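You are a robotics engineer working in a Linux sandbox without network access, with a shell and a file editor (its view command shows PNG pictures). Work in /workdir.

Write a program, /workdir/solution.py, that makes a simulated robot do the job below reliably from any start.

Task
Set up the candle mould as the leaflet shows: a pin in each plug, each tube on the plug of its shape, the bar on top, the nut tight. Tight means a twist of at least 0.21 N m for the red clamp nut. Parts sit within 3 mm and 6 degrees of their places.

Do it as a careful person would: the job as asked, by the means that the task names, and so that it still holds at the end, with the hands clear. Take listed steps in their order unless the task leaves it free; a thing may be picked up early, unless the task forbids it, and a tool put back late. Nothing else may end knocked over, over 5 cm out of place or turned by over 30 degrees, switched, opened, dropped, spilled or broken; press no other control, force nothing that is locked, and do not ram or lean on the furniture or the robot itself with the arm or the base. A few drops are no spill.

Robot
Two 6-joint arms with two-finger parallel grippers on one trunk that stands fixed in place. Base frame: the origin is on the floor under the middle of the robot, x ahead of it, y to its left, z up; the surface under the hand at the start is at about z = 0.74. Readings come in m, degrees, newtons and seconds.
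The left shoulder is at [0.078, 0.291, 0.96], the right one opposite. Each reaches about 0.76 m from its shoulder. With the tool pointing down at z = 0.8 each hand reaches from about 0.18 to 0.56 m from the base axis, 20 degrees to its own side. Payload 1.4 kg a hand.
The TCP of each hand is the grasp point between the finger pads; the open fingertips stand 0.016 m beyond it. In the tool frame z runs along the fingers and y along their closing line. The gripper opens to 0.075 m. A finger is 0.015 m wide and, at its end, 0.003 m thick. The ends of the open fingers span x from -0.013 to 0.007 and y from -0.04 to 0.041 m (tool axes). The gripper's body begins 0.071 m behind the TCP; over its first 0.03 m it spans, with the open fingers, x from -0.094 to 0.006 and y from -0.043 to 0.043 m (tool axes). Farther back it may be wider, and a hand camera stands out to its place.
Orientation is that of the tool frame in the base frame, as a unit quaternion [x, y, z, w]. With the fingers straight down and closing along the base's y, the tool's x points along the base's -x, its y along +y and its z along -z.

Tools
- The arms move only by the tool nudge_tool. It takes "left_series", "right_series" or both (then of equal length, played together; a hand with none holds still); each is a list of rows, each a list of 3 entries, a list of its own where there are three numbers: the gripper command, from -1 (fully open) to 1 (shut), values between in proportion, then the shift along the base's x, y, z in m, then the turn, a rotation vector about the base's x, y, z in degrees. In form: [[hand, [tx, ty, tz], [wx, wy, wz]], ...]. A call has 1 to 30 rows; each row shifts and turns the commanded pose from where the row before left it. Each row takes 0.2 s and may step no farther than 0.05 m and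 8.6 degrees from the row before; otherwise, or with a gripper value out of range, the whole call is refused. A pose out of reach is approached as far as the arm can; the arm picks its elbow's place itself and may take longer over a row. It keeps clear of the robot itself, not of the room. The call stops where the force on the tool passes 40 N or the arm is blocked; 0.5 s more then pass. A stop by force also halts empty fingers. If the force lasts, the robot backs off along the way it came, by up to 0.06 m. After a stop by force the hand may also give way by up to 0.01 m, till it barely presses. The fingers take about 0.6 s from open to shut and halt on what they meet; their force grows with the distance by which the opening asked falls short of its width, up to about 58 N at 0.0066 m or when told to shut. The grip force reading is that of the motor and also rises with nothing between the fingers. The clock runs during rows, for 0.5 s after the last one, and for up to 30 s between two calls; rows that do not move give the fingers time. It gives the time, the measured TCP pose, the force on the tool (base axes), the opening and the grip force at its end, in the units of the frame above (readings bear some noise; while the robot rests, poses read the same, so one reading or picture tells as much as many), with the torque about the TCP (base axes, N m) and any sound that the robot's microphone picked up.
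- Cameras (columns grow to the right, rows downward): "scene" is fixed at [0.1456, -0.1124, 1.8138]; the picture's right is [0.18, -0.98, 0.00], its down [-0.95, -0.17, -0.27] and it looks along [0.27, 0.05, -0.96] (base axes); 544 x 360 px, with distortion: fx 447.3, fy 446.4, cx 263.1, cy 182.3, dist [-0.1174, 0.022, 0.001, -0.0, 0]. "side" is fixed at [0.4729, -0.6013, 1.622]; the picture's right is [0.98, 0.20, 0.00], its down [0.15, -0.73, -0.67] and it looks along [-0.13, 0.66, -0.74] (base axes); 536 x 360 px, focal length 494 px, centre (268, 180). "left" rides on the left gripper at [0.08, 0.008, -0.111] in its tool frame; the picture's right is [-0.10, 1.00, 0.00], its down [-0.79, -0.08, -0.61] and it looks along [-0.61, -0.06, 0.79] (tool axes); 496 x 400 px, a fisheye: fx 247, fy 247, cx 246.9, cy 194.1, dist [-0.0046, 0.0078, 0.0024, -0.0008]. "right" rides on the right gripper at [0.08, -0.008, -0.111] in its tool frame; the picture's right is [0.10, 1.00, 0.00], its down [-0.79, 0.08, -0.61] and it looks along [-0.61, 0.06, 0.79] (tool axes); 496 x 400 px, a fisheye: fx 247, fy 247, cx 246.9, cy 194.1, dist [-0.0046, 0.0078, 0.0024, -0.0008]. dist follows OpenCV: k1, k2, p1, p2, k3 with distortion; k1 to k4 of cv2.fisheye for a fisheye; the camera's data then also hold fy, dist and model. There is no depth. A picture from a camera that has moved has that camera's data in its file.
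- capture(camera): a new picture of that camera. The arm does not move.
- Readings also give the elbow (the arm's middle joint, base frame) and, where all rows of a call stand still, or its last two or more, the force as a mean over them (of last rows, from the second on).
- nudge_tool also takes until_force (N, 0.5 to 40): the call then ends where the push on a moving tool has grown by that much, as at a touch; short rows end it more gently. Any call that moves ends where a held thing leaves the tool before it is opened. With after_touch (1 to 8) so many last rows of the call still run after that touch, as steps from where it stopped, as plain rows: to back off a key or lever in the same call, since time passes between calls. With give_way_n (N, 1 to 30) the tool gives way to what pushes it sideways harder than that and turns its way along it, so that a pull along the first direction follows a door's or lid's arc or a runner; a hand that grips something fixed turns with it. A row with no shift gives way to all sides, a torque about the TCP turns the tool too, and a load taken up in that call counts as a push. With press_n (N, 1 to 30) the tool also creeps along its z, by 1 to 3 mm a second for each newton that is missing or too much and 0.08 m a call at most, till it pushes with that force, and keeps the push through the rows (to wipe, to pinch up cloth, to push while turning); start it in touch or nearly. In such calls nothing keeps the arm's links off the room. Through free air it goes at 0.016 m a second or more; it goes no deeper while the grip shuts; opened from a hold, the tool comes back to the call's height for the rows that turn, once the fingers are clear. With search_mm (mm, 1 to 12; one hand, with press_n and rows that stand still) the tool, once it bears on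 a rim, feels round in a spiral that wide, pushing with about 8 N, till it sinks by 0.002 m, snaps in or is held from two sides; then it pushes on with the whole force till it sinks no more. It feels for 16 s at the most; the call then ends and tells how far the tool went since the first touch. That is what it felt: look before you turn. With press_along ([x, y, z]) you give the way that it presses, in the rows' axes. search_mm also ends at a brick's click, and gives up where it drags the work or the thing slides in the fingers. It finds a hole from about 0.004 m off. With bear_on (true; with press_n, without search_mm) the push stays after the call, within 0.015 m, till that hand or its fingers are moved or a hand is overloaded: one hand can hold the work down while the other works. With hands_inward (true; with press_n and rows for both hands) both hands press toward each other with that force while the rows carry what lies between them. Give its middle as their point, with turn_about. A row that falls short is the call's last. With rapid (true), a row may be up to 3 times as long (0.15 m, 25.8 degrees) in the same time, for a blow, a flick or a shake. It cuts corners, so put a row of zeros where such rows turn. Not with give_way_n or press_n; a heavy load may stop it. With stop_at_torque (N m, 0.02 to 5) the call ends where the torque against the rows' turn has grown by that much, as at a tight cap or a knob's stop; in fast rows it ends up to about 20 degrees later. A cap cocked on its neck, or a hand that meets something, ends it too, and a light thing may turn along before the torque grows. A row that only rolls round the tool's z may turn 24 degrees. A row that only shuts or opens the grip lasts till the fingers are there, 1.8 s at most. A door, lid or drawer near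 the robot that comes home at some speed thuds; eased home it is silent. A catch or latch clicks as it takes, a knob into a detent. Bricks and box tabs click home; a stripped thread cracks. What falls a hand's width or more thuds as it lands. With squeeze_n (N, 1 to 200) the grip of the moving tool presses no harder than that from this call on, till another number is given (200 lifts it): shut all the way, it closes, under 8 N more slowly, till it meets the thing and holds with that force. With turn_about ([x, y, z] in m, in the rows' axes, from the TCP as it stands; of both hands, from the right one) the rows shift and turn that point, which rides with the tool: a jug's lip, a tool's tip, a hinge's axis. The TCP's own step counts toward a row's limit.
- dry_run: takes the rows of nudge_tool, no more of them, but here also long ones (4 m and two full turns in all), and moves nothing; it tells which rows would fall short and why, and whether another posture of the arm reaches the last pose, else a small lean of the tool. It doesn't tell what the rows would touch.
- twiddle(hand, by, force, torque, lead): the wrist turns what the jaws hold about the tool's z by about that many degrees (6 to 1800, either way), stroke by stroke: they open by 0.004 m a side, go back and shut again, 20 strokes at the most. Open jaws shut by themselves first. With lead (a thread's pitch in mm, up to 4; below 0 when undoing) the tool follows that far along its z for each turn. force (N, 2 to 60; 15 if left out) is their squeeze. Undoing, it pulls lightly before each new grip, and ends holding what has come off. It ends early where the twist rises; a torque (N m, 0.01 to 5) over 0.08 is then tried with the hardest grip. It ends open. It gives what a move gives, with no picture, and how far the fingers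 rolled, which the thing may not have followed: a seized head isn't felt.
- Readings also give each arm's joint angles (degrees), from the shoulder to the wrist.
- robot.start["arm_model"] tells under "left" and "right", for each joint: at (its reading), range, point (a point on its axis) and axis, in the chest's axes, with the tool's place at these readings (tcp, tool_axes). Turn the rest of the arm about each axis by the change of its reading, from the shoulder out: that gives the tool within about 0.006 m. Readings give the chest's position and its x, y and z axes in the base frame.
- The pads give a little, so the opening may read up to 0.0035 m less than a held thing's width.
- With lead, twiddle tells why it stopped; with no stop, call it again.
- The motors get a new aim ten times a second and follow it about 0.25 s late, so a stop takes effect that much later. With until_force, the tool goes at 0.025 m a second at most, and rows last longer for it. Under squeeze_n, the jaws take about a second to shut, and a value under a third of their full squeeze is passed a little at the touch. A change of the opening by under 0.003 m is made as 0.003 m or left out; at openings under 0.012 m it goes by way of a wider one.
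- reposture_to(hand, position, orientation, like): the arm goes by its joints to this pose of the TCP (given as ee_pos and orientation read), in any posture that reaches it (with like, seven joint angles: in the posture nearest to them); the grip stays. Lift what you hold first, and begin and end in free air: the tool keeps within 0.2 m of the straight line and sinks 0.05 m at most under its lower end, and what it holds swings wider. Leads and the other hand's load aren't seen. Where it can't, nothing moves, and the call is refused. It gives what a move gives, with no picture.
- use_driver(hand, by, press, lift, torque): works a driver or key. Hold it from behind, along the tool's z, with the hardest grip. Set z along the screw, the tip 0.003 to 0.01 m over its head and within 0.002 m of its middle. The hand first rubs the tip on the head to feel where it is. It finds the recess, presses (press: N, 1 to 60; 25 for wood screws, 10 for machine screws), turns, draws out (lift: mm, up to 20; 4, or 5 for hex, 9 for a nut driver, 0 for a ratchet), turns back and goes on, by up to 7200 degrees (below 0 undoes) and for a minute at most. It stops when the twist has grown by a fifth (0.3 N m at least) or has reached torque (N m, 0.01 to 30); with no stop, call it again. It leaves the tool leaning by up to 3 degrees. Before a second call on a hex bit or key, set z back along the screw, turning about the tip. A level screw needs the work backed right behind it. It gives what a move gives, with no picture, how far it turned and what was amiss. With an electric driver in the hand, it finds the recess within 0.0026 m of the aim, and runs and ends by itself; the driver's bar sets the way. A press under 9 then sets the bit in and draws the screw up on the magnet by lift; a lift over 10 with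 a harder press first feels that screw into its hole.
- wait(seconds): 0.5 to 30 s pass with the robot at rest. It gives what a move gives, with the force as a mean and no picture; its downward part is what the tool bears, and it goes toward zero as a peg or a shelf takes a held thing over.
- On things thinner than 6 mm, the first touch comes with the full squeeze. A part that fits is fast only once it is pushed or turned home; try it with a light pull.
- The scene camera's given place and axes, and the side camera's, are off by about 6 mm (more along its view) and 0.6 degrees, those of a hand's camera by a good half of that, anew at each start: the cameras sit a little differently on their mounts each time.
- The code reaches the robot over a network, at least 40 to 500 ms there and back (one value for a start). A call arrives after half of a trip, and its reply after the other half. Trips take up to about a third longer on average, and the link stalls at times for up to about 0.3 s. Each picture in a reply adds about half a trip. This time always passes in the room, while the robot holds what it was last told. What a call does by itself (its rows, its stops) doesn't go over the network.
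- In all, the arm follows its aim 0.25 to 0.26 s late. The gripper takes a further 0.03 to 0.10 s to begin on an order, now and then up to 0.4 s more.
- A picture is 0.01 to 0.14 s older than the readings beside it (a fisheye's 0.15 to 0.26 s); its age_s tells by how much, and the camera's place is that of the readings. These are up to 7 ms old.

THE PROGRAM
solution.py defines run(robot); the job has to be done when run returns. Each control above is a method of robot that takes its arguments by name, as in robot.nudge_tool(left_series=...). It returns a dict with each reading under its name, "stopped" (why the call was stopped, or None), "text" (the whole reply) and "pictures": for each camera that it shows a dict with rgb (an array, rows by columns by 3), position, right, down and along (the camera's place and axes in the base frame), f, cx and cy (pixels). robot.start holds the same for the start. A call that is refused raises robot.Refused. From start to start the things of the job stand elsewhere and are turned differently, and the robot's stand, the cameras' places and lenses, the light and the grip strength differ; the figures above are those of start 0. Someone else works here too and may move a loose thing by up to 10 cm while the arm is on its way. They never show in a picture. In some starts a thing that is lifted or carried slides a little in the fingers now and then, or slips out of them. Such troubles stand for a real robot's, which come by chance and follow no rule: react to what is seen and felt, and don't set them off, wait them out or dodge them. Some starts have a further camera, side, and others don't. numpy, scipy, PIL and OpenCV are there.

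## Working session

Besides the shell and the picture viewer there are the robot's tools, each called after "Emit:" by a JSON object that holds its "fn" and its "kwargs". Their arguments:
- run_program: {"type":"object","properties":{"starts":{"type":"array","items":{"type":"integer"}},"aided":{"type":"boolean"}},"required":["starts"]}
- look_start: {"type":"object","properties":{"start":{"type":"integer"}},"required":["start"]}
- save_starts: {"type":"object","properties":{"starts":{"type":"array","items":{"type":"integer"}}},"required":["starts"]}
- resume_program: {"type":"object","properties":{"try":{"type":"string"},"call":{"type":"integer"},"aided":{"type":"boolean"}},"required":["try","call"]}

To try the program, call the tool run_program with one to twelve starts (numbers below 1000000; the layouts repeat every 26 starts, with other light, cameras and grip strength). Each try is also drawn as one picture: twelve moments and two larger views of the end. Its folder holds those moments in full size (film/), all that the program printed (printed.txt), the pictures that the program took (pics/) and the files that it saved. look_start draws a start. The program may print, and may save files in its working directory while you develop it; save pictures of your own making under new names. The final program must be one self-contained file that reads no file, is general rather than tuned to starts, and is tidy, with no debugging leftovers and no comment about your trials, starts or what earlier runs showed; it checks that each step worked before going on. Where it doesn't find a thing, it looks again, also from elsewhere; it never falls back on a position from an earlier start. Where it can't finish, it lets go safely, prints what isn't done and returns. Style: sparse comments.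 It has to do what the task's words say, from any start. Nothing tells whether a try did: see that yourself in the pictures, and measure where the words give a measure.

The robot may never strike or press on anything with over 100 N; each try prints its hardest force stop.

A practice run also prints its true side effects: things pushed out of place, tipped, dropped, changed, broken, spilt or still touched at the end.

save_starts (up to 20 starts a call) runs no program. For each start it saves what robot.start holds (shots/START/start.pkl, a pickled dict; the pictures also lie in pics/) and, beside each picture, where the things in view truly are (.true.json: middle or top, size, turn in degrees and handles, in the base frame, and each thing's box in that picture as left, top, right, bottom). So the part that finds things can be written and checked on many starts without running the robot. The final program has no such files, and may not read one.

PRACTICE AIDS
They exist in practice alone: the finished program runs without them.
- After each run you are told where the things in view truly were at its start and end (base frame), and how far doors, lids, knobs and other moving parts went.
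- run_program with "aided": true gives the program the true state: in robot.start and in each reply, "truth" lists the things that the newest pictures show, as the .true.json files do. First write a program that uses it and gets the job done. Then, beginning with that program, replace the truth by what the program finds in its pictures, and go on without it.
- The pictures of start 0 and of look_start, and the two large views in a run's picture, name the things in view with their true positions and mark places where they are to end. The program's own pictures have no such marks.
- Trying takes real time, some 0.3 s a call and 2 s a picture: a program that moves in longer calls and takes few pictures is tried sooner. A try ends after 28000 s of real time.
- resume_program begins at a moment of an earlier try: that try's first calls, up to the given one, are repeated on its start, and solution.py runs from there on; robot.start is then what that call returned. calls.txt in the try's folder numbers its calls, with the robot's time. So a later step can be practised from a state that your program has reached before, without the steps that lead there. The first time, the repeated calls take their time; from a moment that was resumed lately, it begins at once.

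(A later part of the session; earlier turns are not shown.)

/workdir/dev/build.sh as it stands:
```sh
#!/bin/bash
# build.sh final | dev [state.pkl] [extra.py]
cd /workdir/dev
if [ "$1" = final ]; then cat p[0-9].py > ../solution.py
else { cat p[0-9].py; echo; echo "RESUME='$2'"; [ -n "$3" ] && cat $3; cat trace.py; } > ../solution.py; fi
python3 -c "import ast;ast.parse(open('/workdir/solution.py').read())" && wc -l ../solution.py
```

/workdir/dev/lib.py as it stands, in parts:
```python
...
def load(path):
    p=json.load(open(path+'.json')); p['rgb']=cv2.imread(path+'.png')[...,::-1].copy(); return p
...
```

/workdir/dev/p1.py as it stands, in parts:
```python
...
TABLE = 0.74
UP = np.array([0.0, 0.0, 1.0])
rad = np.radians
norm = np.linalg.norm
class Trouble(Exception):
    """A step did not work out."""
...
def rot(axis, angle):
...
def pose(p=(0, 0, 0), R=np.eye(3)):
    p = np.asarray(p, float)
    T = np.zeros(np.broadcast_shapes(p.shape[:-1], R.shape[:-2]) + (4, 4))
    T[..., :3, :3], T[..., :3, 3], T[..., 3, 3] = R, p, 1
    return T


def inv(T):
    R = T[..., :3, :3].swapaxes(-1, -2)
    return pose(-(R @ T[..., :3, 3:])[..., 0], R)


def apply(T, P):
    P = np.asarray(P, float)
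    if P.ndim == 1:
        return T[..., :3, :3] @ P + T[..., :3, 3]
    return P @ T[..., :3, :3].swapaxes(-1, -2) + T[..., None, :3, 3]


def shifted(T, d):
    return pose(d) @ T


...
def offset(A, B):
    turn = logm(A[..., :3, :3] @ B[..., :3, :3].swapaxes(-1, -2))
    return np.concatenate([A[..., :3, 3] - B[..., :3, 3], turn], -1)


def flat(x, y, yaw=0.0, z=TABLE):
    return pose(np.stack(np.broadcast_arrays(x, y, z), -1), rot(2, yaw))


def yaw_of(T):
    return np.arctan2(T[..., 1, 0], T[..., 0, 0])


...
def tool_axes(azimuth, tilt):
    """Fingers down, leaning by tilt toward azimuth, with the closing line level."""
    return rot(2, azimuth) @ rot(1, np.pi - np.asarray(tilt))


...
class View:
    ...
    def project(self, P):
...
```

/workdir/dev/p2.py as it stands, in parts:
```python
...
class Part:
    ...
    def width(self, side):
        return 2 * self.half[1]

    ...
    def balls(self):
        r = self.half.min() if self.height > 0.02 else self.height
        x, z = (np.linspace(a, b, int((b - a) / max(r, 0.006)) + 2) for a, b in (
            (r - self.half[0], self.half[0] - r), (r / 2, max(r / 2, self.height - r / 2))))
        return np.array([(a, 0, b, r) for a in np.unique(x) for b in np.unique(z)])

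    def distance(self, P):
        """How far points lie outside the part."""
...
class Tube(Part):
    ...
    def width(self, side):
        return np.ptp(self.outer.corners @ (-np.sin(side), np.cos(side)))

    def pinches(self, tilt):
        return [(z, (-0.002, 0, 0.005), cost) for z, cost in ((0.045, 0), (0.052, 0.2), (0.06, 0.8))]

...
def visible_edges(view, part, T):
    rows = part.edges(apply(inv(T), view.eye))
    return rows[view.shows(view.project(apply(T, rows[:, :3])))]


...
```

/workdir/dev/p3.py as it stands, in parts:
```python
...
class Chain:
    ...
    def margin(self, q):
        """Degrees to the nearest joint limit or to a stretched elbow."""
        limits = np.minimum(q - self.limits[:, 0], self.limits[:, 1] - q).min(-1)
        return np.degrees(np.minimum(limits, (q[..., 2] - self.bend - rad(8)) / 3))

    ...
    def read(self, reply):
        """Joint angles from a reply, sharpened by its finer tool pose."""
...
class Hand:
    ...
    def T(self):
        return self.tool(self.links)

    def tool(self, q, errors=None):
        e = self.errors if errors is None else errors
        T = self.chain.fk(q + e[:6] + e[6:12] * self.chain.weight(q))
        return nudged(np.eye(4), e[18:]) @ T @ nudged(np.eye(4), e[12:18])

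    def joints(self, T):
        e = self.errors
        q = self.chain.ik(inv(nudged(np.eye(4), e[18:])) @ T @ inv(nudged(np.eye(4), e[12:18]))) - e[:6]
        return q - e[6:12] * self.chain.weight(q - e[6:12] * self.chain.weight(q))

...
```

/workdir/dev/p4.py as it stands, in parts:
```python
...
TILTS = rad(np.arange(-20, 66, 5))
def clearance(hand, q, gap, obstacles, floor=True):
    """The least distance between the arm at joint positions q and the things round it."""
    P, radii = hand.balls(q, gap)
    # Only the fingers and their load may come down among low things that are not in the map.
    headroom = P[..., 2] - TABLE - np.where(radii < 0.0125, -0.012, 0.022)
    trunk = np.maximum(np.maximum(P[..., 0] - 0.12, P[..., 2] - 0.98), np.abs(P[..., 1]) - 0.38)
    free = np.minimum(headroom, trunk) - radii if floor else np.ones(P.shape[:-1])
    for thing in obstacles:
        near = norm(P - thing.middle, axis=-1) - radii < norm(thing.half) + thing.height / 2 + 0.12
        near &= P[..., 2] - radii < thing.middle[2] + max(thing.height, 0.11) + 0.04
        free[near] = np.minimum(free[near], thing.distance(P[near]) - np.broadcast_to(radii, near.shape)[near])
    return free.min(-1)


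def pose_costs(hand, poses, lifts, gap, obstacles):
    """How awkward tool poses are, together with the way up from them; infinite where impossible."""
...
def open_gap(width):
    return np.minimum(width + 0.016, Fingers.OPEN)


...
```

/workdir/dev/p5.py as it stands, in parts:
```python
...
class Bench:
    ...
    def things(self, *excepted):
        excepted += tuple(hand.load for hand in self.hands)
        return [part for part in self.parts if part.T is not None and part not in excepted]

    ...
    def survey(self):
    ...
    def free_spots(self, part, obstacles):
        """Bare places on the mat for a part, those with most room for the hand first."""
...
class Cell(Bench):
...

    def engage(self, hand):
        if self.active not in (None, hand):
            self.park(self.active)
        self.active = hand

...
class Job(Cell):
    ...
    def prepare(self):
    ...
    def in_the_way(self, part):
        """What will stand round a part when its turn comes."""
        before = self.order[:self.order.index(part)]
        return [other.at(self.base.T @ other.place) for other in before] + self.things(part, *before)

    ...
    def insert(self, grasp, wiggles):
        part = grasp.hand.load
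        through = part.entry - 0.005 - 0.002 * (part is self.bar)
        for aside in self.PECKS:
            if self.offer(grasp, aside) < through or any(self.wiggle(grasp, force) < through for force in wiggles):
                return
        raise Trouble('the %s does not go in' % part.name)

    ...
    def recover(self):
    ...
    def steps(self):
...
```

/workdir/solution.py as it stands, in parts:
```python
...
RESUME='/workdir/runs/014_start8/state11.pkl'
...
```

```bash
cd /workdir/dev; cat > /tmp/q.py <<'E'
import sys; sys.path.insert(0,'/workdir/dev')
from lib import *
class R:
    def capture(s,camera): return s.start
for s in (4,19):
    r=R(); r.start=pickle.load(open(f'/workdir/shots/{s}/start.pkl','rb')); j=Job(r); j.survey()
    j.park=lambda h:None; j.calibrate=lambda h:None; j.survey=lambda:None; j.prepare()
    p=j.tubes[1]; obs=j.in_the_way(p); goal=j.base.T@p.place
    print(s,'base',j.base.T[:2,3],np.degrees(yaw_of(j.base.T)),'sq',p.T[:2,3],np.degrees(yaw_of(p.T)), 'seat',goal[:2,3])
    for h in j.hands:
        for nm,T,lifts,gap,sides in(('take',p.T,(0,.025,.05),.07,np.arange(0,360,15)),('put',goal,(0,.025,.105),.049,np.arange(0,360,90))):
            for z in (.045,.06):
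                G=pose(z*UP,tool_axes(rad(sides)[:,None],TILTS))@pose((.002,0,-.005))
                c=pose_costs(h,(T@G).reshape(-1,4,4),lifts,gap,obs).reshape(len(sides),-1)
                m=h.chain.margin(h.joints(np.stack([shifted(T@G,UP*l) for l in lifts],0))).min(0)
                print(h.side,nm,z,[(int(a),round(float(b.min()),1),int(np.degrees(TILTS[b.argmin()])),round(float(mm.max()),1)) for a,b,mm in zip(sides,c,m) if mm.max()>-2])
    print([ (inv(j.base.T)@T)[:2,3].round(2) for T in j.free_spots(p,obs)])
E
python3 /tmp/q.py
```

```text
4 base [0.583 0.06 ] 44.617325608325444 sq [0.769 0.157] 7.479081905471246 seat [0.614 0.091]
left take 0.045 [(0, inf, -20, 3.9), (330, inf, -20, 6.3), (345, inf, -20, 7.2)]
left take 0.06 [(0, inf, -20, 3.8), (330, inf, -20, 6.2), (345, inf, -20, 7.2)]
left put 0.045 [(270, 2.1, 55, 23.7)]
left put 0.06 [(270, 1.2, 59, 23.2)]
right take 0.045 []
right take 0.06 []
right put 0.045 [(0, inf, -20, 14.5)]
right put 0.06 [(0, inf, -20, 13.9)]
[array([-0.02,  0.14]), array([0.04, 0.14]), array([-0.24, -0.06]), array([0.1 , 0.14]), array([-0.12,  0.08]), array([0.26, 0.14]), array([0.16, 0.14]), array([0.22, 0.1 ])]
19 base [ 0.576 -0.024] 45.02212668143974 sq [0.74  0.108] 38.039811391743505 seat [0.608 0.007]
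left take 0.045 [(285, inf, -20, 8.2), (300, inf, -20, 10.9), (315, inf, -20, 10.7), (330, inf, -20, 7.3)]
left take 0.06 [(285, inf, -20, 8.1), (300, inf, -20, 10.9), (315, inf, -20, 10.6), (330, inf, -20, 7.2)]
left put 0.045 [(270, 9.4, 40, 21.6)]
left put 0.06 [(270, 1.9, 45, 21.1)]
right take 0.045 []
right take 0.06 []
right put 0.045 [(0, inf, -20, 20.8)]
right put 0.06 [(0, inf, -20, 20.3)]
[array([-0.18,  0.15]), array([-0.24,  0.15]), array([-0.12,  0.13]), array([-0.06,  0.13]), array([0.17, 0.09]), array([0.19, 0.01])]
```

```bash
cd /workdir/dev; cat > /tmp/q.py <<'E'
import sys; sys.path.insert(0,'/workdir/dev')
from lib import *
class R:
    def capture(s,camera): return s.start
for s in (4,19):
    r=R(); r.start=pickle.load(open(f'/workdir/shots/{s}/start.pkl','rb')); j=Job(r); j.survey()
    p=j.tubes[1]; h=j.hands[0]
    for z in (.045,.06,.066):
      for a in np.arange(270,375,15):
        for t in (50,55,60,65,70,75):
            G=pose(z*UP,tool_axes(rad(a),rad(t)))@pose((.002,0,-.005))
            q=h.joints(np.stack([shifted(p.T@G,UP*l) for l in (0,.025,.05)],0)); m=h.chain.margin(q).min()
            if m<2.5: continue
            P,rr=h.balls(q,open_gap(p.width(rad(a))))
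            d={o.name[:5]:(round((o.distance(P)-rr).min()*1e3),int((o.distance(P)-rr).min(0).argmin())-len(rr)) for o in j.things(p) if (o.distance(P)-rr).min()<.012}
            print(s,z,a,t,round(m,1),'floor',round(clearance(h,q,.07,[]).min()*1e3),d)
E
python3 /tmp/q.py
```

```text
4 0.045 315 70 4.2 floor -44 {'bar': (-26, -1), 'hexag': (-7, -17)}
4 0.045 315 75 6.7 floor -56 {'bar': (-20, -1), 'hexag': (-14, -13)}
4 0.045 330 65 6.3 floor -31 {'base': (9, -1), 'bar': (-19, -1), 'hexag': (-4, -17)}
4 0.045 330 70 9.1 floor -44 {'base': (6, -1), 'bar': (-27, -1), 'hexag': (-5, -17)}
4 0.045 330 75 10.8 floor -56 {'base': (3, -1), 'bar': (-19, -1), 'hexag': (-5, -17)}
4 0.045 345 65 7.2 floor -31 {'base': (-12, -1), 'bar': (-11, -1), 'hexag': (12, -17)}
4 0.045 345 70 9.8 floor -44 {'base': (-14, -1), 'bar': (-11, -1)}
4 0.045 345 75 11.4 floor -56 {'base': (-17, -1), 'bar': (-6, -1)}
4 0.045 360 65 3.9 floor -31 {'base': (-27, -1)}
4 0.045 360 70 7.3 floor -44 {'base': (-27, -1)}
4 0.045 360 75 9.2 floor -57 {'base': (-27, -1)}
4 0.06 315 70 4.6 floor -29 {'bar': (-17, -1), 'hexag': (1, -17)}
4 0.06 315 75 7.2 floor -41 {'bar': (-25, -1), 'hexag': (-4, -17)}
4 0.06 330 65 6.2 floor -16 {'base': (11, -1), 'bar': (-4, -1), 'hexag': (7, -17)}
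4 0.06 330 70 9.4 floor -29 {'base': (6, -1), 'bar': (-17, -1), 'hexag': (2, -17)}
4 0.06 330 75 11.2 floor -41 {'base': (3, -1), 'bar': (-24, -1), 'hexag': (-2, -17)}
4 0.06 345 65 7.2 floor -16 {'base': (-7, -1), 'bar': (0, -1)}
4 0.06 345 70 10.1 floor -29 {'base': (-14, -1), 'bar': (-8, -1)}
4 0.06 345 75 11.8 floor -41 {'base': (-17, -1), 'bar': (-8, -1)}
4 0.06 360 65 3.8 floor -16 {'base': (-18, -1)}
4 0.06 360 70 7.6 floor -29 {'base': (-27, -1)}
4 0.06 360 75 9.6 floor -42 {'base': (-27, -1)}
4 0.066 315 70 4.8 floor -23 {'bar': (-11, -1), 'hexag': (7, -17)}
4 0.066 315 75 7.4 floor -35 {'bar': (-23, -1), 'hexag': (2, -17)}
4 0.066 330 65 6.1 floor -10 {'bar': (2, -1)}
4 0.066 330 70 9.5 floor -23 {'base': (7, -1), 'bar': (-11, -1), 'hexag': (8, -17)}
4 0.066 330 75 11.3 floor -35 {'base': (3, -1), 'bar': (-22, -1), 'hexag': (3, -17)}
4 0.066 345 65 7.1 floor -10 {'base': (-3, -1), 'bar': (5, -1)}
4 0.066 345 70 10.2 floor -23 {'base': (-13, -1), 'bar': (-4, -1)}
4 0.066 345 75 12.0 floor -35 {'base': (-17, -1), 'bar': (-7, -1)}
4 0.066 360 65 3.6 floor -10 {'base': (-17, -1)}
4 0.066 360 70 7.7 floor -23 {'base': (-21, -1)}
4 0.066 360 75 9.8 floor -36 {'base': (-27, -1)}
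19 0.045 270 70 3.3 floor -44 {'hexag': (-7, -13)}
19 0.045 270 75 5.9 floor -56 {'hexag': (-14, -13)}
19 0.045 285 60 3.9 floor -18 {'oval ': (-16, -1), 'hexag': (-3, -17)}
19 0.045 285 65 8.2 floor -31 {'oval ': (-14, -1), 'hexag': (-7, -17)}
19 0.045 285 70 10.5 floor -44 {'oval ': (-11, -1), 'hexag': (-9, -17)}
19 0.045 285 75 12.0 floor -56 {'oval ': (-7, -1), 'hexag': (-14, -13)}
19 0.045 300 60 7.7 floor -18 {'bar': (10, -1), 'oval ': (2, -1), 'hexag': (-5, -17)}
19 0.045 300 65 10.9 floor -31 {'bar': (4, -1), 'oval ': (3, -1), 'hexag': (-10, -17)}
19 0.045 300 70 12.9 floor -44 {'bar': (4, -1), 'oval ': (5, -1), 'hexag': (-13, -17)}
19 0.045 300 75 14.3 floor -56 {'bar': (5, -1), 'oval ': (7, -1), 'hexag': (-13, -17)}
19 0.045 315 60 7.4 floor -18 {'bar': (-6, -1), 'hexag': (0, -17)}
19 0.045 315 65 10.7 floor -31 {'bar': (-19, -1), 'hexag': (-1, -17)}
19 0.045 315 70 12.7 floor -44 {'bar': (-27, -1), 'hexag': (-1, -17)}
19 0.045 315 75 14.1 floor -56 {'bar': (-20, -1), 'hexag': (-1, -18)}
19 0.045 330 65 7.3 floor -31 {'base': (0, -1), 'bar': (-9, -1)}
19 0.045 330 70 9.8 floor -44 {'base': (-2, -1), 'bar': (-9, -1)}
19 0.045 330 75 11.3 floor -56 {'base': (-4, -1), 'bar': (-5, -1)}
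19 0.045 345 75 3.9 floor -56 {'base': (-27, -1)}
19 0.06 270 70 3.7 floor -29 {'hexag': (7, -17)}
19 0.06 270 75 6.5 floor -41 {'hexag': (1, -13)}
19 0.06 285 60 3.3 floor -3 {'oval ': (-16, -1), 'hexag': (10, -17)}
19 0.06 285 65 8.1 floor -16 {'oval ': (-14, -1), 'hexag': (6, -17)}
19 0.06 285 70 10.8 floor -29 {'oval ': (-11, -1), 'hexag': (1, -17)}
19 0.06 285 75 12.4 floor -41 {'oval ': (-7, -1), 'hexag': (-4, -17)}
19 0.06 300 60 7.3 floor -3 {'oval ': (2, -1), 'hexag': (6, -29)}
19 0.06 300 65 10.9 floor -16 {'bar': (11, -1), 'oval ': (3, -1), 'hexag': (3, -29)}
19 0.06 300 70 13.2 floor -29 {'bar': (5, -1), 'oval ': (5, -1), 'hexag': (0, -29)}
19 0.06 300 75 14.6 floor -41 {'bar': (4, -1), 'oval ': (7, -1), 'hexag': (-4, -17)}
19 0.06 315 60 7.0 floor -3 {'bar': (9, -1), 'hexag': (8, -29)}
19 0.06 315 65 10.6 floor -16 {'bar': (-4, -1), 'hexag': (6, -29)}
19 0.06 315 70 13.0 floor -29 {'bar': (-17, -1), 'hexag': (4, -29)}
19 0.06 315 75 14.4 floor -41 {'bar': (-27, -1), 'hexag': (2, -17)}
19 0.06 330 65 7.2 floor -16 {'base': (3, -1), 'bar': (1, -1)}
19 0.06 330 70 10.0 floor -29 {'base': (-2, -1), 'bar': (-6, -1)}
19 0.06 330 75 11.7 floor -41 {'base': (-4, -1), 'bar': (-6, -1)}
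19 0.06 345 75 4.6 floor -41 {'base': (-27, -1)}
19 0.066 270 70 3.6 floor -23 {'hexag': (12, -17)}
19 0.066 270 75 6.6 floor -35 {'hexag': (7, -13)}
19 0.066 285 60 3.0 floor 3 {'oval ': (-16, -1)}
19 0.066 285 65 8.0 floor -10 {'oval ': (-14, -1), 'hexag': (12, -17)}
19 0.066 285 70 10.9 floor -23 {'oval ': (-11, -1), 'hexag': (7, -17)}
19 0.066 285 75 12.5 floor -35 {'oval ': (-7, -1), 'hexag': (2, -17)}
19 0.066 300 60 7.1 floor 3 {'oval ': (2, -1), 'hexag': (11, -29)}
19 0.066 300 65 10.8 floor -10 {'oval ': (3, -1), 'hexag': (8, -29)}
19 0.066 300 70 13.2 floor -23 {'bar': (8, -1), 'oval ': (5, -1), 'hexag': (4, -29)}
19 0.066 300 75 14.7 floor -35 {'bar': (5, -1), 'oval ': (7, -1), 'hexag': (1, -29)}
19 0.066 315 60 6.8 floor 3 {}
19 0.066 315 65 10.5 floor -10 {'bar': (2, -1), 'hexag': (10, -29)}
19 0.066 315 70 13.0 floor -23 {'bar': (-11, -1), 'hexag': (7, -29)}
19 0.066 315 75 14.5 floor -35 {'bar': (-23, -1), 'hexag': (5, -29)}
19 0.066 330 65 7.0 floor -10 {'base': (6, -1), 'bar': (6, -1)}
19 0.066 330 70 10.1 floor -23 {'base': (-1, -1), 'bar': (-3, -1)}
19 0.066 330 75 11.8 floor -35 {'base': (-4, -1), 'bar': (-6, -1)}
19 0.066 345 75 4.8 floor -35 {'base': (-27, -1)}
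```

```bash
cd /workdir/dev; cat > /tmp/q.py <<'E'
import sys; sys.path.insert(0,'/workdir/dev')
from lib import *
class R:
    def capture(s,camera): return s.start
for s in (4,19):
    r=R(); r.start=pickle.load(open(f'/workdir/shots/{s}/start.pkl','rb')); j=Job(r); j.survey()
    p=j.tubes[1]; h=j.hands[0]; print(np.degrees(h.chain.limits).T,np.degrees(h.chain.bend),h.chain.links,h.chain.tip)
    for z,back in ((.06,0),(.06,.008),(.06,.014),(.064,.008)):
      for a in np.arange(270,375,15):
        for t in (50,55,60,65):
            G=pose(z*UP,tool_axes(rad(a),rad(t)))@pose((.002,0,-.005)); G=shifted(G,-back*rot(2,rad(a))[:,0])
            q=h.joints(np.stack([shifted(p.T@G,UP*l) for l in (0,.025,.05)],0)); m=h.chain.margin(q)
            if m[0]<1: continue
            P,rr=h.balls(q,open_gap(p.width(rad(a))))
            d={o.name[:5]:(round((o.distance(P)-rr).min()*1e3),int((o.distance(P)-rr).min(0).argmin())-len(rr)) for o in j.things(p) if (o.distance(P)-rr).min()<.012}
            if all(v[0]>0 for v in d.values()): print(s,z,back,a,t,m.round(1),np.degrees(q[0]).round(),'floor',round(clearance(h,q,.07,[]).min()*1e3)+22,d)
E
python3 /tmp/q.py
```

```text
[[-173.  -88.    2.  -88.  -88. -118.]
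 [ 148.  118.  175.   88.   88.  118.]] 13.745449194620054 (np.float64(0.019997249810911517), np.float64(0.26403723222303316), np.float64(0.2522353068069575), np.float64(0.07400688716859674)) [ 0.044 -0.     0.166]
4 0.06 0 345 60 [2.7 2.4 1.2] [-12.  82.  30.   8.  -4.  -2.] floor 19 {'base': (4, -1), 'bar': (11, -1)}
4 0.06 0.008 330 60 [4.8 4.6 3.8] [-9. 78. 36.  5. 12.  7.] floor 19 {'bar': (9, -1), 'hexag': (8, -29)}
4 0.06 0.008 345 60 [5.9 5.7 5. ] [-12.  77.  39.   3.  -4.  -2.] floor 19 {'base': (8, -1), 'bar': (9, -1)}
4 0.06 0.014 330 60 [6.8 6.5 5.9] [-9. 76. 42.  2. 12.  7.] floor 19 {'bar': (9, -1), 'hexag': (6, -29)}
4 0.06 0.014 345 55 [ 2.1  1.2 -1.8] [-12.  81.  28.  15.  -4.  -3.] floor 32 {}
4 0.06 0.014 345 60 [7.7 7.5 7. ] [-12.  74.  45.  -0.  -4.  -2.] floor 19 {'base': (11, -1), 'bar': (9, -1)}
4 0.064 0.008 330 60 [4.8 4.5 3.6] [-9. 78. 36.  6. 12.  7.] floor 23 {'hexag': (11, -29)}
4 0.064 0.008 345 60 [5.9 5.6 4.9] [-12.  76.  39.   3.  -4.  -2.] floor 23 {'base': (11, -1)}
4 0.064 0.008 345 65 [9.5 9.5 9.2] [-12.  73.  50.  -9.  -5.  -2.] floor 10 {'base': (1, -1), 'bar': (1, -1)}
[[-173.  -88.    2.  -88.  -88. -118.]
 [ 148.  118.  175.   88.   88.  118.]] 13.764412502690305 (np.float64(0.020052431274037573), np.float64(0.2639823100133794), np.float64(0.2522042624540672), np.float64(0.07406606378211646)) [0.044 0.    0.166]
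19 0.06 0 300 55 [2.9 2.1 0.1] [-15.  80.  30.  14.   6.   4.] floor 32 {'oval ': (2, -1), 'hexag': (10, -29)}
19 0.06 0 300 60 [8.1 7.9 7.3] [-14.  74.  46.  -0.   7.   4.] floor 19 {'oval ': (2, -1), 'hexag': (6, -29)}
19 0.06 0 300 65 [11.1 11.1 10.9] [-14.  71.  55. -12.   7.   3.] floor 6 {'bar': (11, -1), 'oval ': (3, -1), 'hexag': (3, -29)}
19 0.06 0 315 55 [ 2.3  1.4 -1.2] [-17.  80.  29.  15.  -9.  -6.] floor 32 {'hexag': (11, -29)}
19 0.06 0 315 60 [7.8 7.6 7. ] [-18.  74.  45.   0.  -9.  -5.] floor 19 {'bar': (9, -1), 'hexag': (8, -29)}
19 0.06 0 330 60 [3.2 2.7 1.6] [-21.  80.  31.  11. -25. -15.] floor 19 {'base': (11, -1)}
19 0.06 0 330 65 [7.5 7.5 7.2] [-21.  76.  44.  -3. -26. -13.] floor 6 {'base': (3, -1), 'bar': (1, -1)}
19 0.06 0.008 270 65 [1.5 1.3 0.1] [-7. 84. 26. 12. 40. 23.] floor 6 {'oval ': (9, -1), 'hexag': (8, -17)}
19 0.06 0.008 315 55 [5.6 5.1 4.1] [-18.  75.  39.  10.  -9.  -6.] floor 32 {'hexag': (10, -41)}
19 0.06 0.008 315 60 [9.7 9.6 9.1] [-18.  71.  51.  -3.  -9.  -5.] floor 19 {'bar': (9, -1), 'hexag': (8, -29)}
19 0.06 0.008 330 60 [5.9 5.6 4.8] [-21.  77.  39.   7. -25. -16.] floor 19 {'bar': (10, -1)}
19 0.06 0.014 270 65 [3.7 3.5 2.8] [-7. 81. 33.  9. 40. 23.] floor 6 {'oval ': (8, -1), 'hexag': (6, -17)}
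19 0.06 0.014 315 55 [7.4 7.  6.2] [-18.  73.  44.   8.  -9.  -6.] floor 32 {'hexag': (10, -41)}
19 0.06 0.014 315 60 [11.  10.9 10.4] [-18.  69.  55.  -5. -10.  -6.] floor 19 {'bar': (9, -1), 'hexag': (8, -29)}
19 0.06 0.014 330 55 [ 2.1  1.  -2.8] [-21.  80.  28.  19. -23. -18.] floor 32 {}
19 0.06 0.014 330 60 [7.4 7.2 6.6] [-21.  74.  44.   4. -25. -16.] floor 19 {'bar': (9, -1)}
19 0.064 0.008 270 65 [ 1.5  1.2 -0.3] [-7. 84. 26. 12. 40. 23.] floor 10 {'oval ': (9, -1), 'hexag': (11, -17)}
19 0.064 0.008 315 55 [5.6 5.  3.8] [-18.  75.  39.  11.  -9.  -6.] floor 36 {'hexag': (12, -41)}
19 0.064 0.008 315 60 [9.7 9.5 9. ] [-18.  71.  51.  -2.  -9.  -5.] floor 23 {'hexag': (11, -41)}
19 0.064 0.008 330 60 [5.8 5.5 4.7] [-21.  76.  39.   7. -25. -16.] floor 23 {}
19 0.064 0.008 330 65 [9.3 9.3 8.9] [-22.  73.  50.  -5. -27. -13.] floor 10 {'base': (9, -1), 'bar': (2, -1)}
```

```bash
cd /workdir/dev; python3 - <<'E'
def edit(f,*pairs):
    s=open(f).read()
    for a,b in pairs:
        assert s.count(a)==1,(a,s.count(a)); s=s.replace(a,b)
    open(f,'w').write(s)
edit('p2.py',("        return [(z, (-0.002, 0, 0.005), cost) for z, cost in ((0.045, 0), (0.052, 0.2), (0.06, 0.8))]",
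"        deep, shallow = (-0.002, 0, 0.005), (-0.003, 0, 0.011)\n        return [(0.045, deep, 0), (0.052, deep, 0.2), (0.06, deep, 0.8), (0.059, shallow, 2)]"))
edit('p4.py',("""    # Only the fingers and their load may come down among low things that are not in the map.
    headroom = P[..., 2] - TABLE - np.where(radii < 0.0125, -0.012, 0.022)""","""    # Only the fingers and their load may come down to the table.
    headroom = P[..., 2] - TABLE - np.where(radii < 0.0125, -0.012, 0.01)"""))
edit('p5.py',("""    def engage(self, hand):
        if self.active not in (None, hand):""","""    def engage(self, hand):
        \"\"\"Makes this hand (or none) the one at work.\"\"\"
        if self.active not in (None, hand):"""))
E
cat > ed.py <<'E'
def edit(f,*pairs):
    f='/workdir/dev/'+f; s=open(f).read()
    for a,b in pairs:
        assert s.count(a)==1,(a,s.count(a)); s=s.replace(a,b)
    open(f,'w').write(s)
E
cat > trace.py <<'E'


# ======== dev harness
import pickle as _pk, traceback as _tb, os as _os, time as _time, io as _io, types as _ty
np.set_printoptions(precision=1,suppress=True,linewidth=220)
U=np.repeat([1e3,57.3],3)
KIT=('wick pin','mould tube','wick bar','clamp nut','mould base')
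class Rec:
    def __init__(s,robot):
        s._r=robot; s.start=robot.start; s.Refused=robot.Refused; s.log=[('start',{},robot.start)]; s.n=0; s.t=0; s.fits=[]; s.known={}; s.job=None
    def __getattr__(s,n):
        if n.startswith('_'): raise AttributeError(n)
        f=getattr(s._r,n)
        def g(**k):
            r=f(**k); s.n+=1; s.t=r.get('time',s.t)
            c=dict(r); c['pictures']={a:dict(p,rgb=cv2.imencode('.png',p['rgb'])[1]) for a,p in r.get('pictures',{}).items()}
            s.log.append((n,k,c))
            if n=='capture': _watch(r.get('truth',[]))
            if r.get('stopped') or 'out of reach' in r.get('text',''): P('STOP',r.get('stopped') or [l for l in r['text'].split('\n') if 'out of reach' in l][0][:150])
            for l in r.get('text','').split('\n'):
                if 'sound' in l or 'hear' in l: P('SOUND',l[:150])
            return r
        return g
    def __getstate__(s): return {}
def _watch(truth):
    """reports things that moved while not in a hand"""
    held=[h.load.name.split()[0] for h in R.job.hands if h.load] if R.job else []
    for t in truth:
        if t['name']!='wick pin' and any(w in t['name'] for w in KIT):
            old=R.known.get(t['name']); mine=any(w in t['name'] for w in held)
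            if old and not mine and not old[2] and (norm(np.subtract(old[0],t['centre']))>0.004 or abs(old[1]['tilt']-t['tilt'])>5): P('! moved',t['name'],old[0],'->',t['centre'],old[1]['yaw'],t['yaw'],'tilt',t['tilt'])
            R.known[t['name']]=(t['centre'],t,mine)
R=None
_F=open('trace.txt','w')
def P(*a):
    print('[%d %.0fs]'%(R.n,R.t),*a,file=_F,flush=True)
    if str(a[0]).startswith(('DONE','!')): print(('[%d %.0fs] '%(R.n,R.t)+' '.join(map(str,a)))[:260])
def _wrap(cls,name,after):
    if not hasattr(cls,name): return
    f=getattr(cls,name)
    def g(s,*a,**k):
        r=f(s,*a,**k)
        try: after(s,r,*a,**k)
        except Exception as e: P('(harness)',name,repr(e))
        return r
    g.__name__=name; setattr(cls,name,g)
_search=search; _Fit=Fit; _depth=[0]
def _shot(view,part,T,txt):
    try:
        uv=view.project(apply(T,visible_edges(view,part,T)[:,:3])); R.fits.append((R.n,getattr(part,'name','fingers'),uv.astype(np.float32),txt))
    except Exception: pass
def search(view,part,prior,*a,**k):
    _depth[0]+=1; f=_search(view,part,prior,*a,**k); _depth[0]-=1; _logfit(view,part,prior,f); return f
def _logfit(view,part,prior,f):
    n=getattr(part,'name','fingers'); _shot(view,part,f.T,'%s %.2f'%(n[:6],f.quality)); P('    fit',n,'q %.2f sup %.0f sur %.0f'%(f.quality,f.support,getattr(f,'surprise',0)),offset(f.T,prior)*U)
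class Fit(_Fit):
    def __init__(s,view,part,prior,*a,**k):
        _Fit.__init__(s,view,part,prior,*a,**k)
        if not _depth[0]: _logfit(view,part,prior,s)
def _truth():
    for n,k,r in R.log[::-1]:
        if n=='capture': return r.get('truth',[])
    return []
def _truerel(job,part,goal,near):
    """true middle of the part relative to its goal, in the mould's axes"""
    th=_truth(); b=[t for t in th if 'mould base' in t['name']] or [R.known['candle mould base'][1]]
    c=[t for t in th if part.name.split()[0] in t['name'] and 'block' not in t['name']]
    if not c: return None
    t=min(c,key=lambda t:norm(np.subtract(t['centre'],near))); y=rad(b[0]['yaw'])
    y+=np.pi*(np.cos(y-yaw_of(job.base.T))<0)
    d=apply(inv(flat(*b[0]['centre'][:2],y)),np.array(t['centre']))-apply(goal,UP*part.height/2)
    return d*1e3,t['yaw']-b[0]['yaw'],t['tilt']
def _rel(job,g):
    h=g.hand; return offset(inv(job.base.T)@h.T@h.hold,g.goal)*U
def _aftercheck(s,r,g,*a,**k):
    h=g.hand; p=h.load; m=apply(h.T@h.hold,UP*p.height/2); est=(apply(inv(s.base.T),m)-apply(g.goal,UP*p.height/2))*1e3
    t=_truerel(s,p,g.goal,m) if R.known else None
    P(' check',_rel(s,g),'gap %.1f'%(h.gap*1e3),'hold',offset(h.hold@pose(apply(g.G,g.pinch)),inv(g.G)@pose(apply(g.G,g.pinch)))*U,*(('err',est-t[0],t[1:]) if t else ()))
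def _F3(h): return h.reply[h.side+'_ft_force']
_wrap(Hand,'line',lambda s,r,T,*a,**k:P('   line',r,offset(s.T,T)*U))
_wrap(Hand,'set_gap',lambda s,r,g,**k:P('  gap %.1f -> %.1f force %s'%(g*1e3,s.gap*1e3,s.reply[s.side+'_grip_force'])))
_wrap(Hand,'calibrate',lambda s,r,*a:P('  cal',r,np.degrees(s.errors[:6])))
_wrap(Cell,'approach',lambda s,g,part,*a:P('grasp',part.name,'cost %.1f'%g.cost,g.hand.side,'tilt %.0f'%np.degrees(np.arctan2(norm(g.G[:2,2]),-g.G[2,2])),'pinch',apply(g.G,g.pinch)*1e3,'rough' if a[-1] else ''))
_wrap(Cell,'check',_aftercheck)
_wrap(Cell,'travel',lambda s,r,h,q,*a:P('  travel',h.side,offset(h.T,h.tool(q))*U))
_wrap(Cell,'push',lambda s,r,g,h,*a,**k:P(' push to %.1f'%(h*1e3),_rel(s,g),'F',_F3(g.hand)))
_wrap(Job,'turn',lambda s,r,g,h,*a,**k:P(' turn at %.1f'%(h*1e3),r,_rel(s,g),'F',_F3(g.hand),'Tz',g.hand.twist))
_wrap(Job,'leave',lambda s,r,g,*a:P('left',*([_truerel(s,p,p.place,p.middle) for p in s.parts if p.seat is g.goal] if R.known else ())))
_wrap(Cell,'put_down',lambda s,r,g:P('! staged'))
_init=Trouble.__init__
def _tinit(s,*a): _init(s,*a); P('! trouble',*a)
Trouble.__init__=_tinit
def _verdict(job):
    R.capture(camera='scene')
    if R.known: P('DONE',' '.join('%s %s'%(p.name[:3],'?' if t is None else '%.1f/%d/%d'%(norm(t[0]),t[1]%(360//p.turns) if p.turns else 0,t[2])) for p in job.order for t in [_truerel(job,p,p.place,apply(job.base.T@p.place,UP*p.height/2))]))
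    else: P('DONE')
_run=globals().get('run')
def _save(job,i): _pk.dump(dict(step=i,n=R.n,job=_dump(job.__dict__)),open('state%d.pkl'%i,'wb'))
def run(robot):
    global R
    R=Rec(robot); first=0
    R.log[0]=('start',{},dict(robot.start,pictures={a:dict(p,rgb=cv2.imencode('.png',p['rgb'])[1]) for a,p in robot.start.get('pictures',{}).items()}))
    try:
        if RESUME:
            d=_pk.load(open(RESUME,'rb')); first,R.n=d['step'],d['n']; job=Job.__new__(Job); job.__dict__=_load(d['job'])
        else: job=Job(R)
        R.job=job
        for i,(f,*a) in enumerate(job.steps()):
            if i<first: continue
            P('==== step',i,f.__name__,[getattr(x,'name',x) for x in a]); _save(job,i)
            for k in range(3):
                try: f(*a); break
                except Trouble:
                    if k==2: raise
                    job.recover()
        _verdict(job)
    except Exception:
        P('! '+_tb.format_exc()[-250:].replace('\n',' | ')); P(_tb.format_exc())
        for c in ('scene',R.job.active.side if R.job and R.job.active else 'scene'): R.capture(camera=c)
    finally:
        _pk.dump((R.log,R.fits),open('log.pkl','wb'))
def _dump(o):
    class Pk(_pk.Pickler):
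        def persistent_id(s,x):
            if x is R: return 'R'
            if isinstance(x,(type,_ty.FunctionType)) and globals().get(x.__name__) is x: return x.__name__
    b=_io.BytesIO(); Pk(b).dump(o); return b.getvalue()
def _load(b):
    class Un(_pk.Unpickler):
        def persistent_load(s,n): return globals().get(n) or type(n,(),{})
    return Un(_io.BytesIO(b)).load()
E
python3 t5.py 4 19; ./build.sh dev
```

```text
 4  [stage bar 3.6 tilt 10 w18 -> [0.   0.12]] [stage nut 3.2 tilt 40 w32 -> [0.02 0.08]] [stage squ 8.0 tilt 60 w51 -> [0.12 0.1 ]] piL1.6/40 piL1.6/40 piL1.4/35 piL1.3/35 sqL3.9/45 ovR2.9/35 roL5.8/55 heL4.2/55 baR6.4/40 nuL5.3/40 18s
19  [stage squ 6.8 tilt 60 w59 -> [-0.12  0.13]] piL2.1/45 piL1.9/40 piL1.8/45 piR1.1/30 sqL4.3/45 ovL3.0/40 roL5.8/55 heL4.2/50 baR4.5/35 nuR4.0/40 17s
1818 ../solution.py
```

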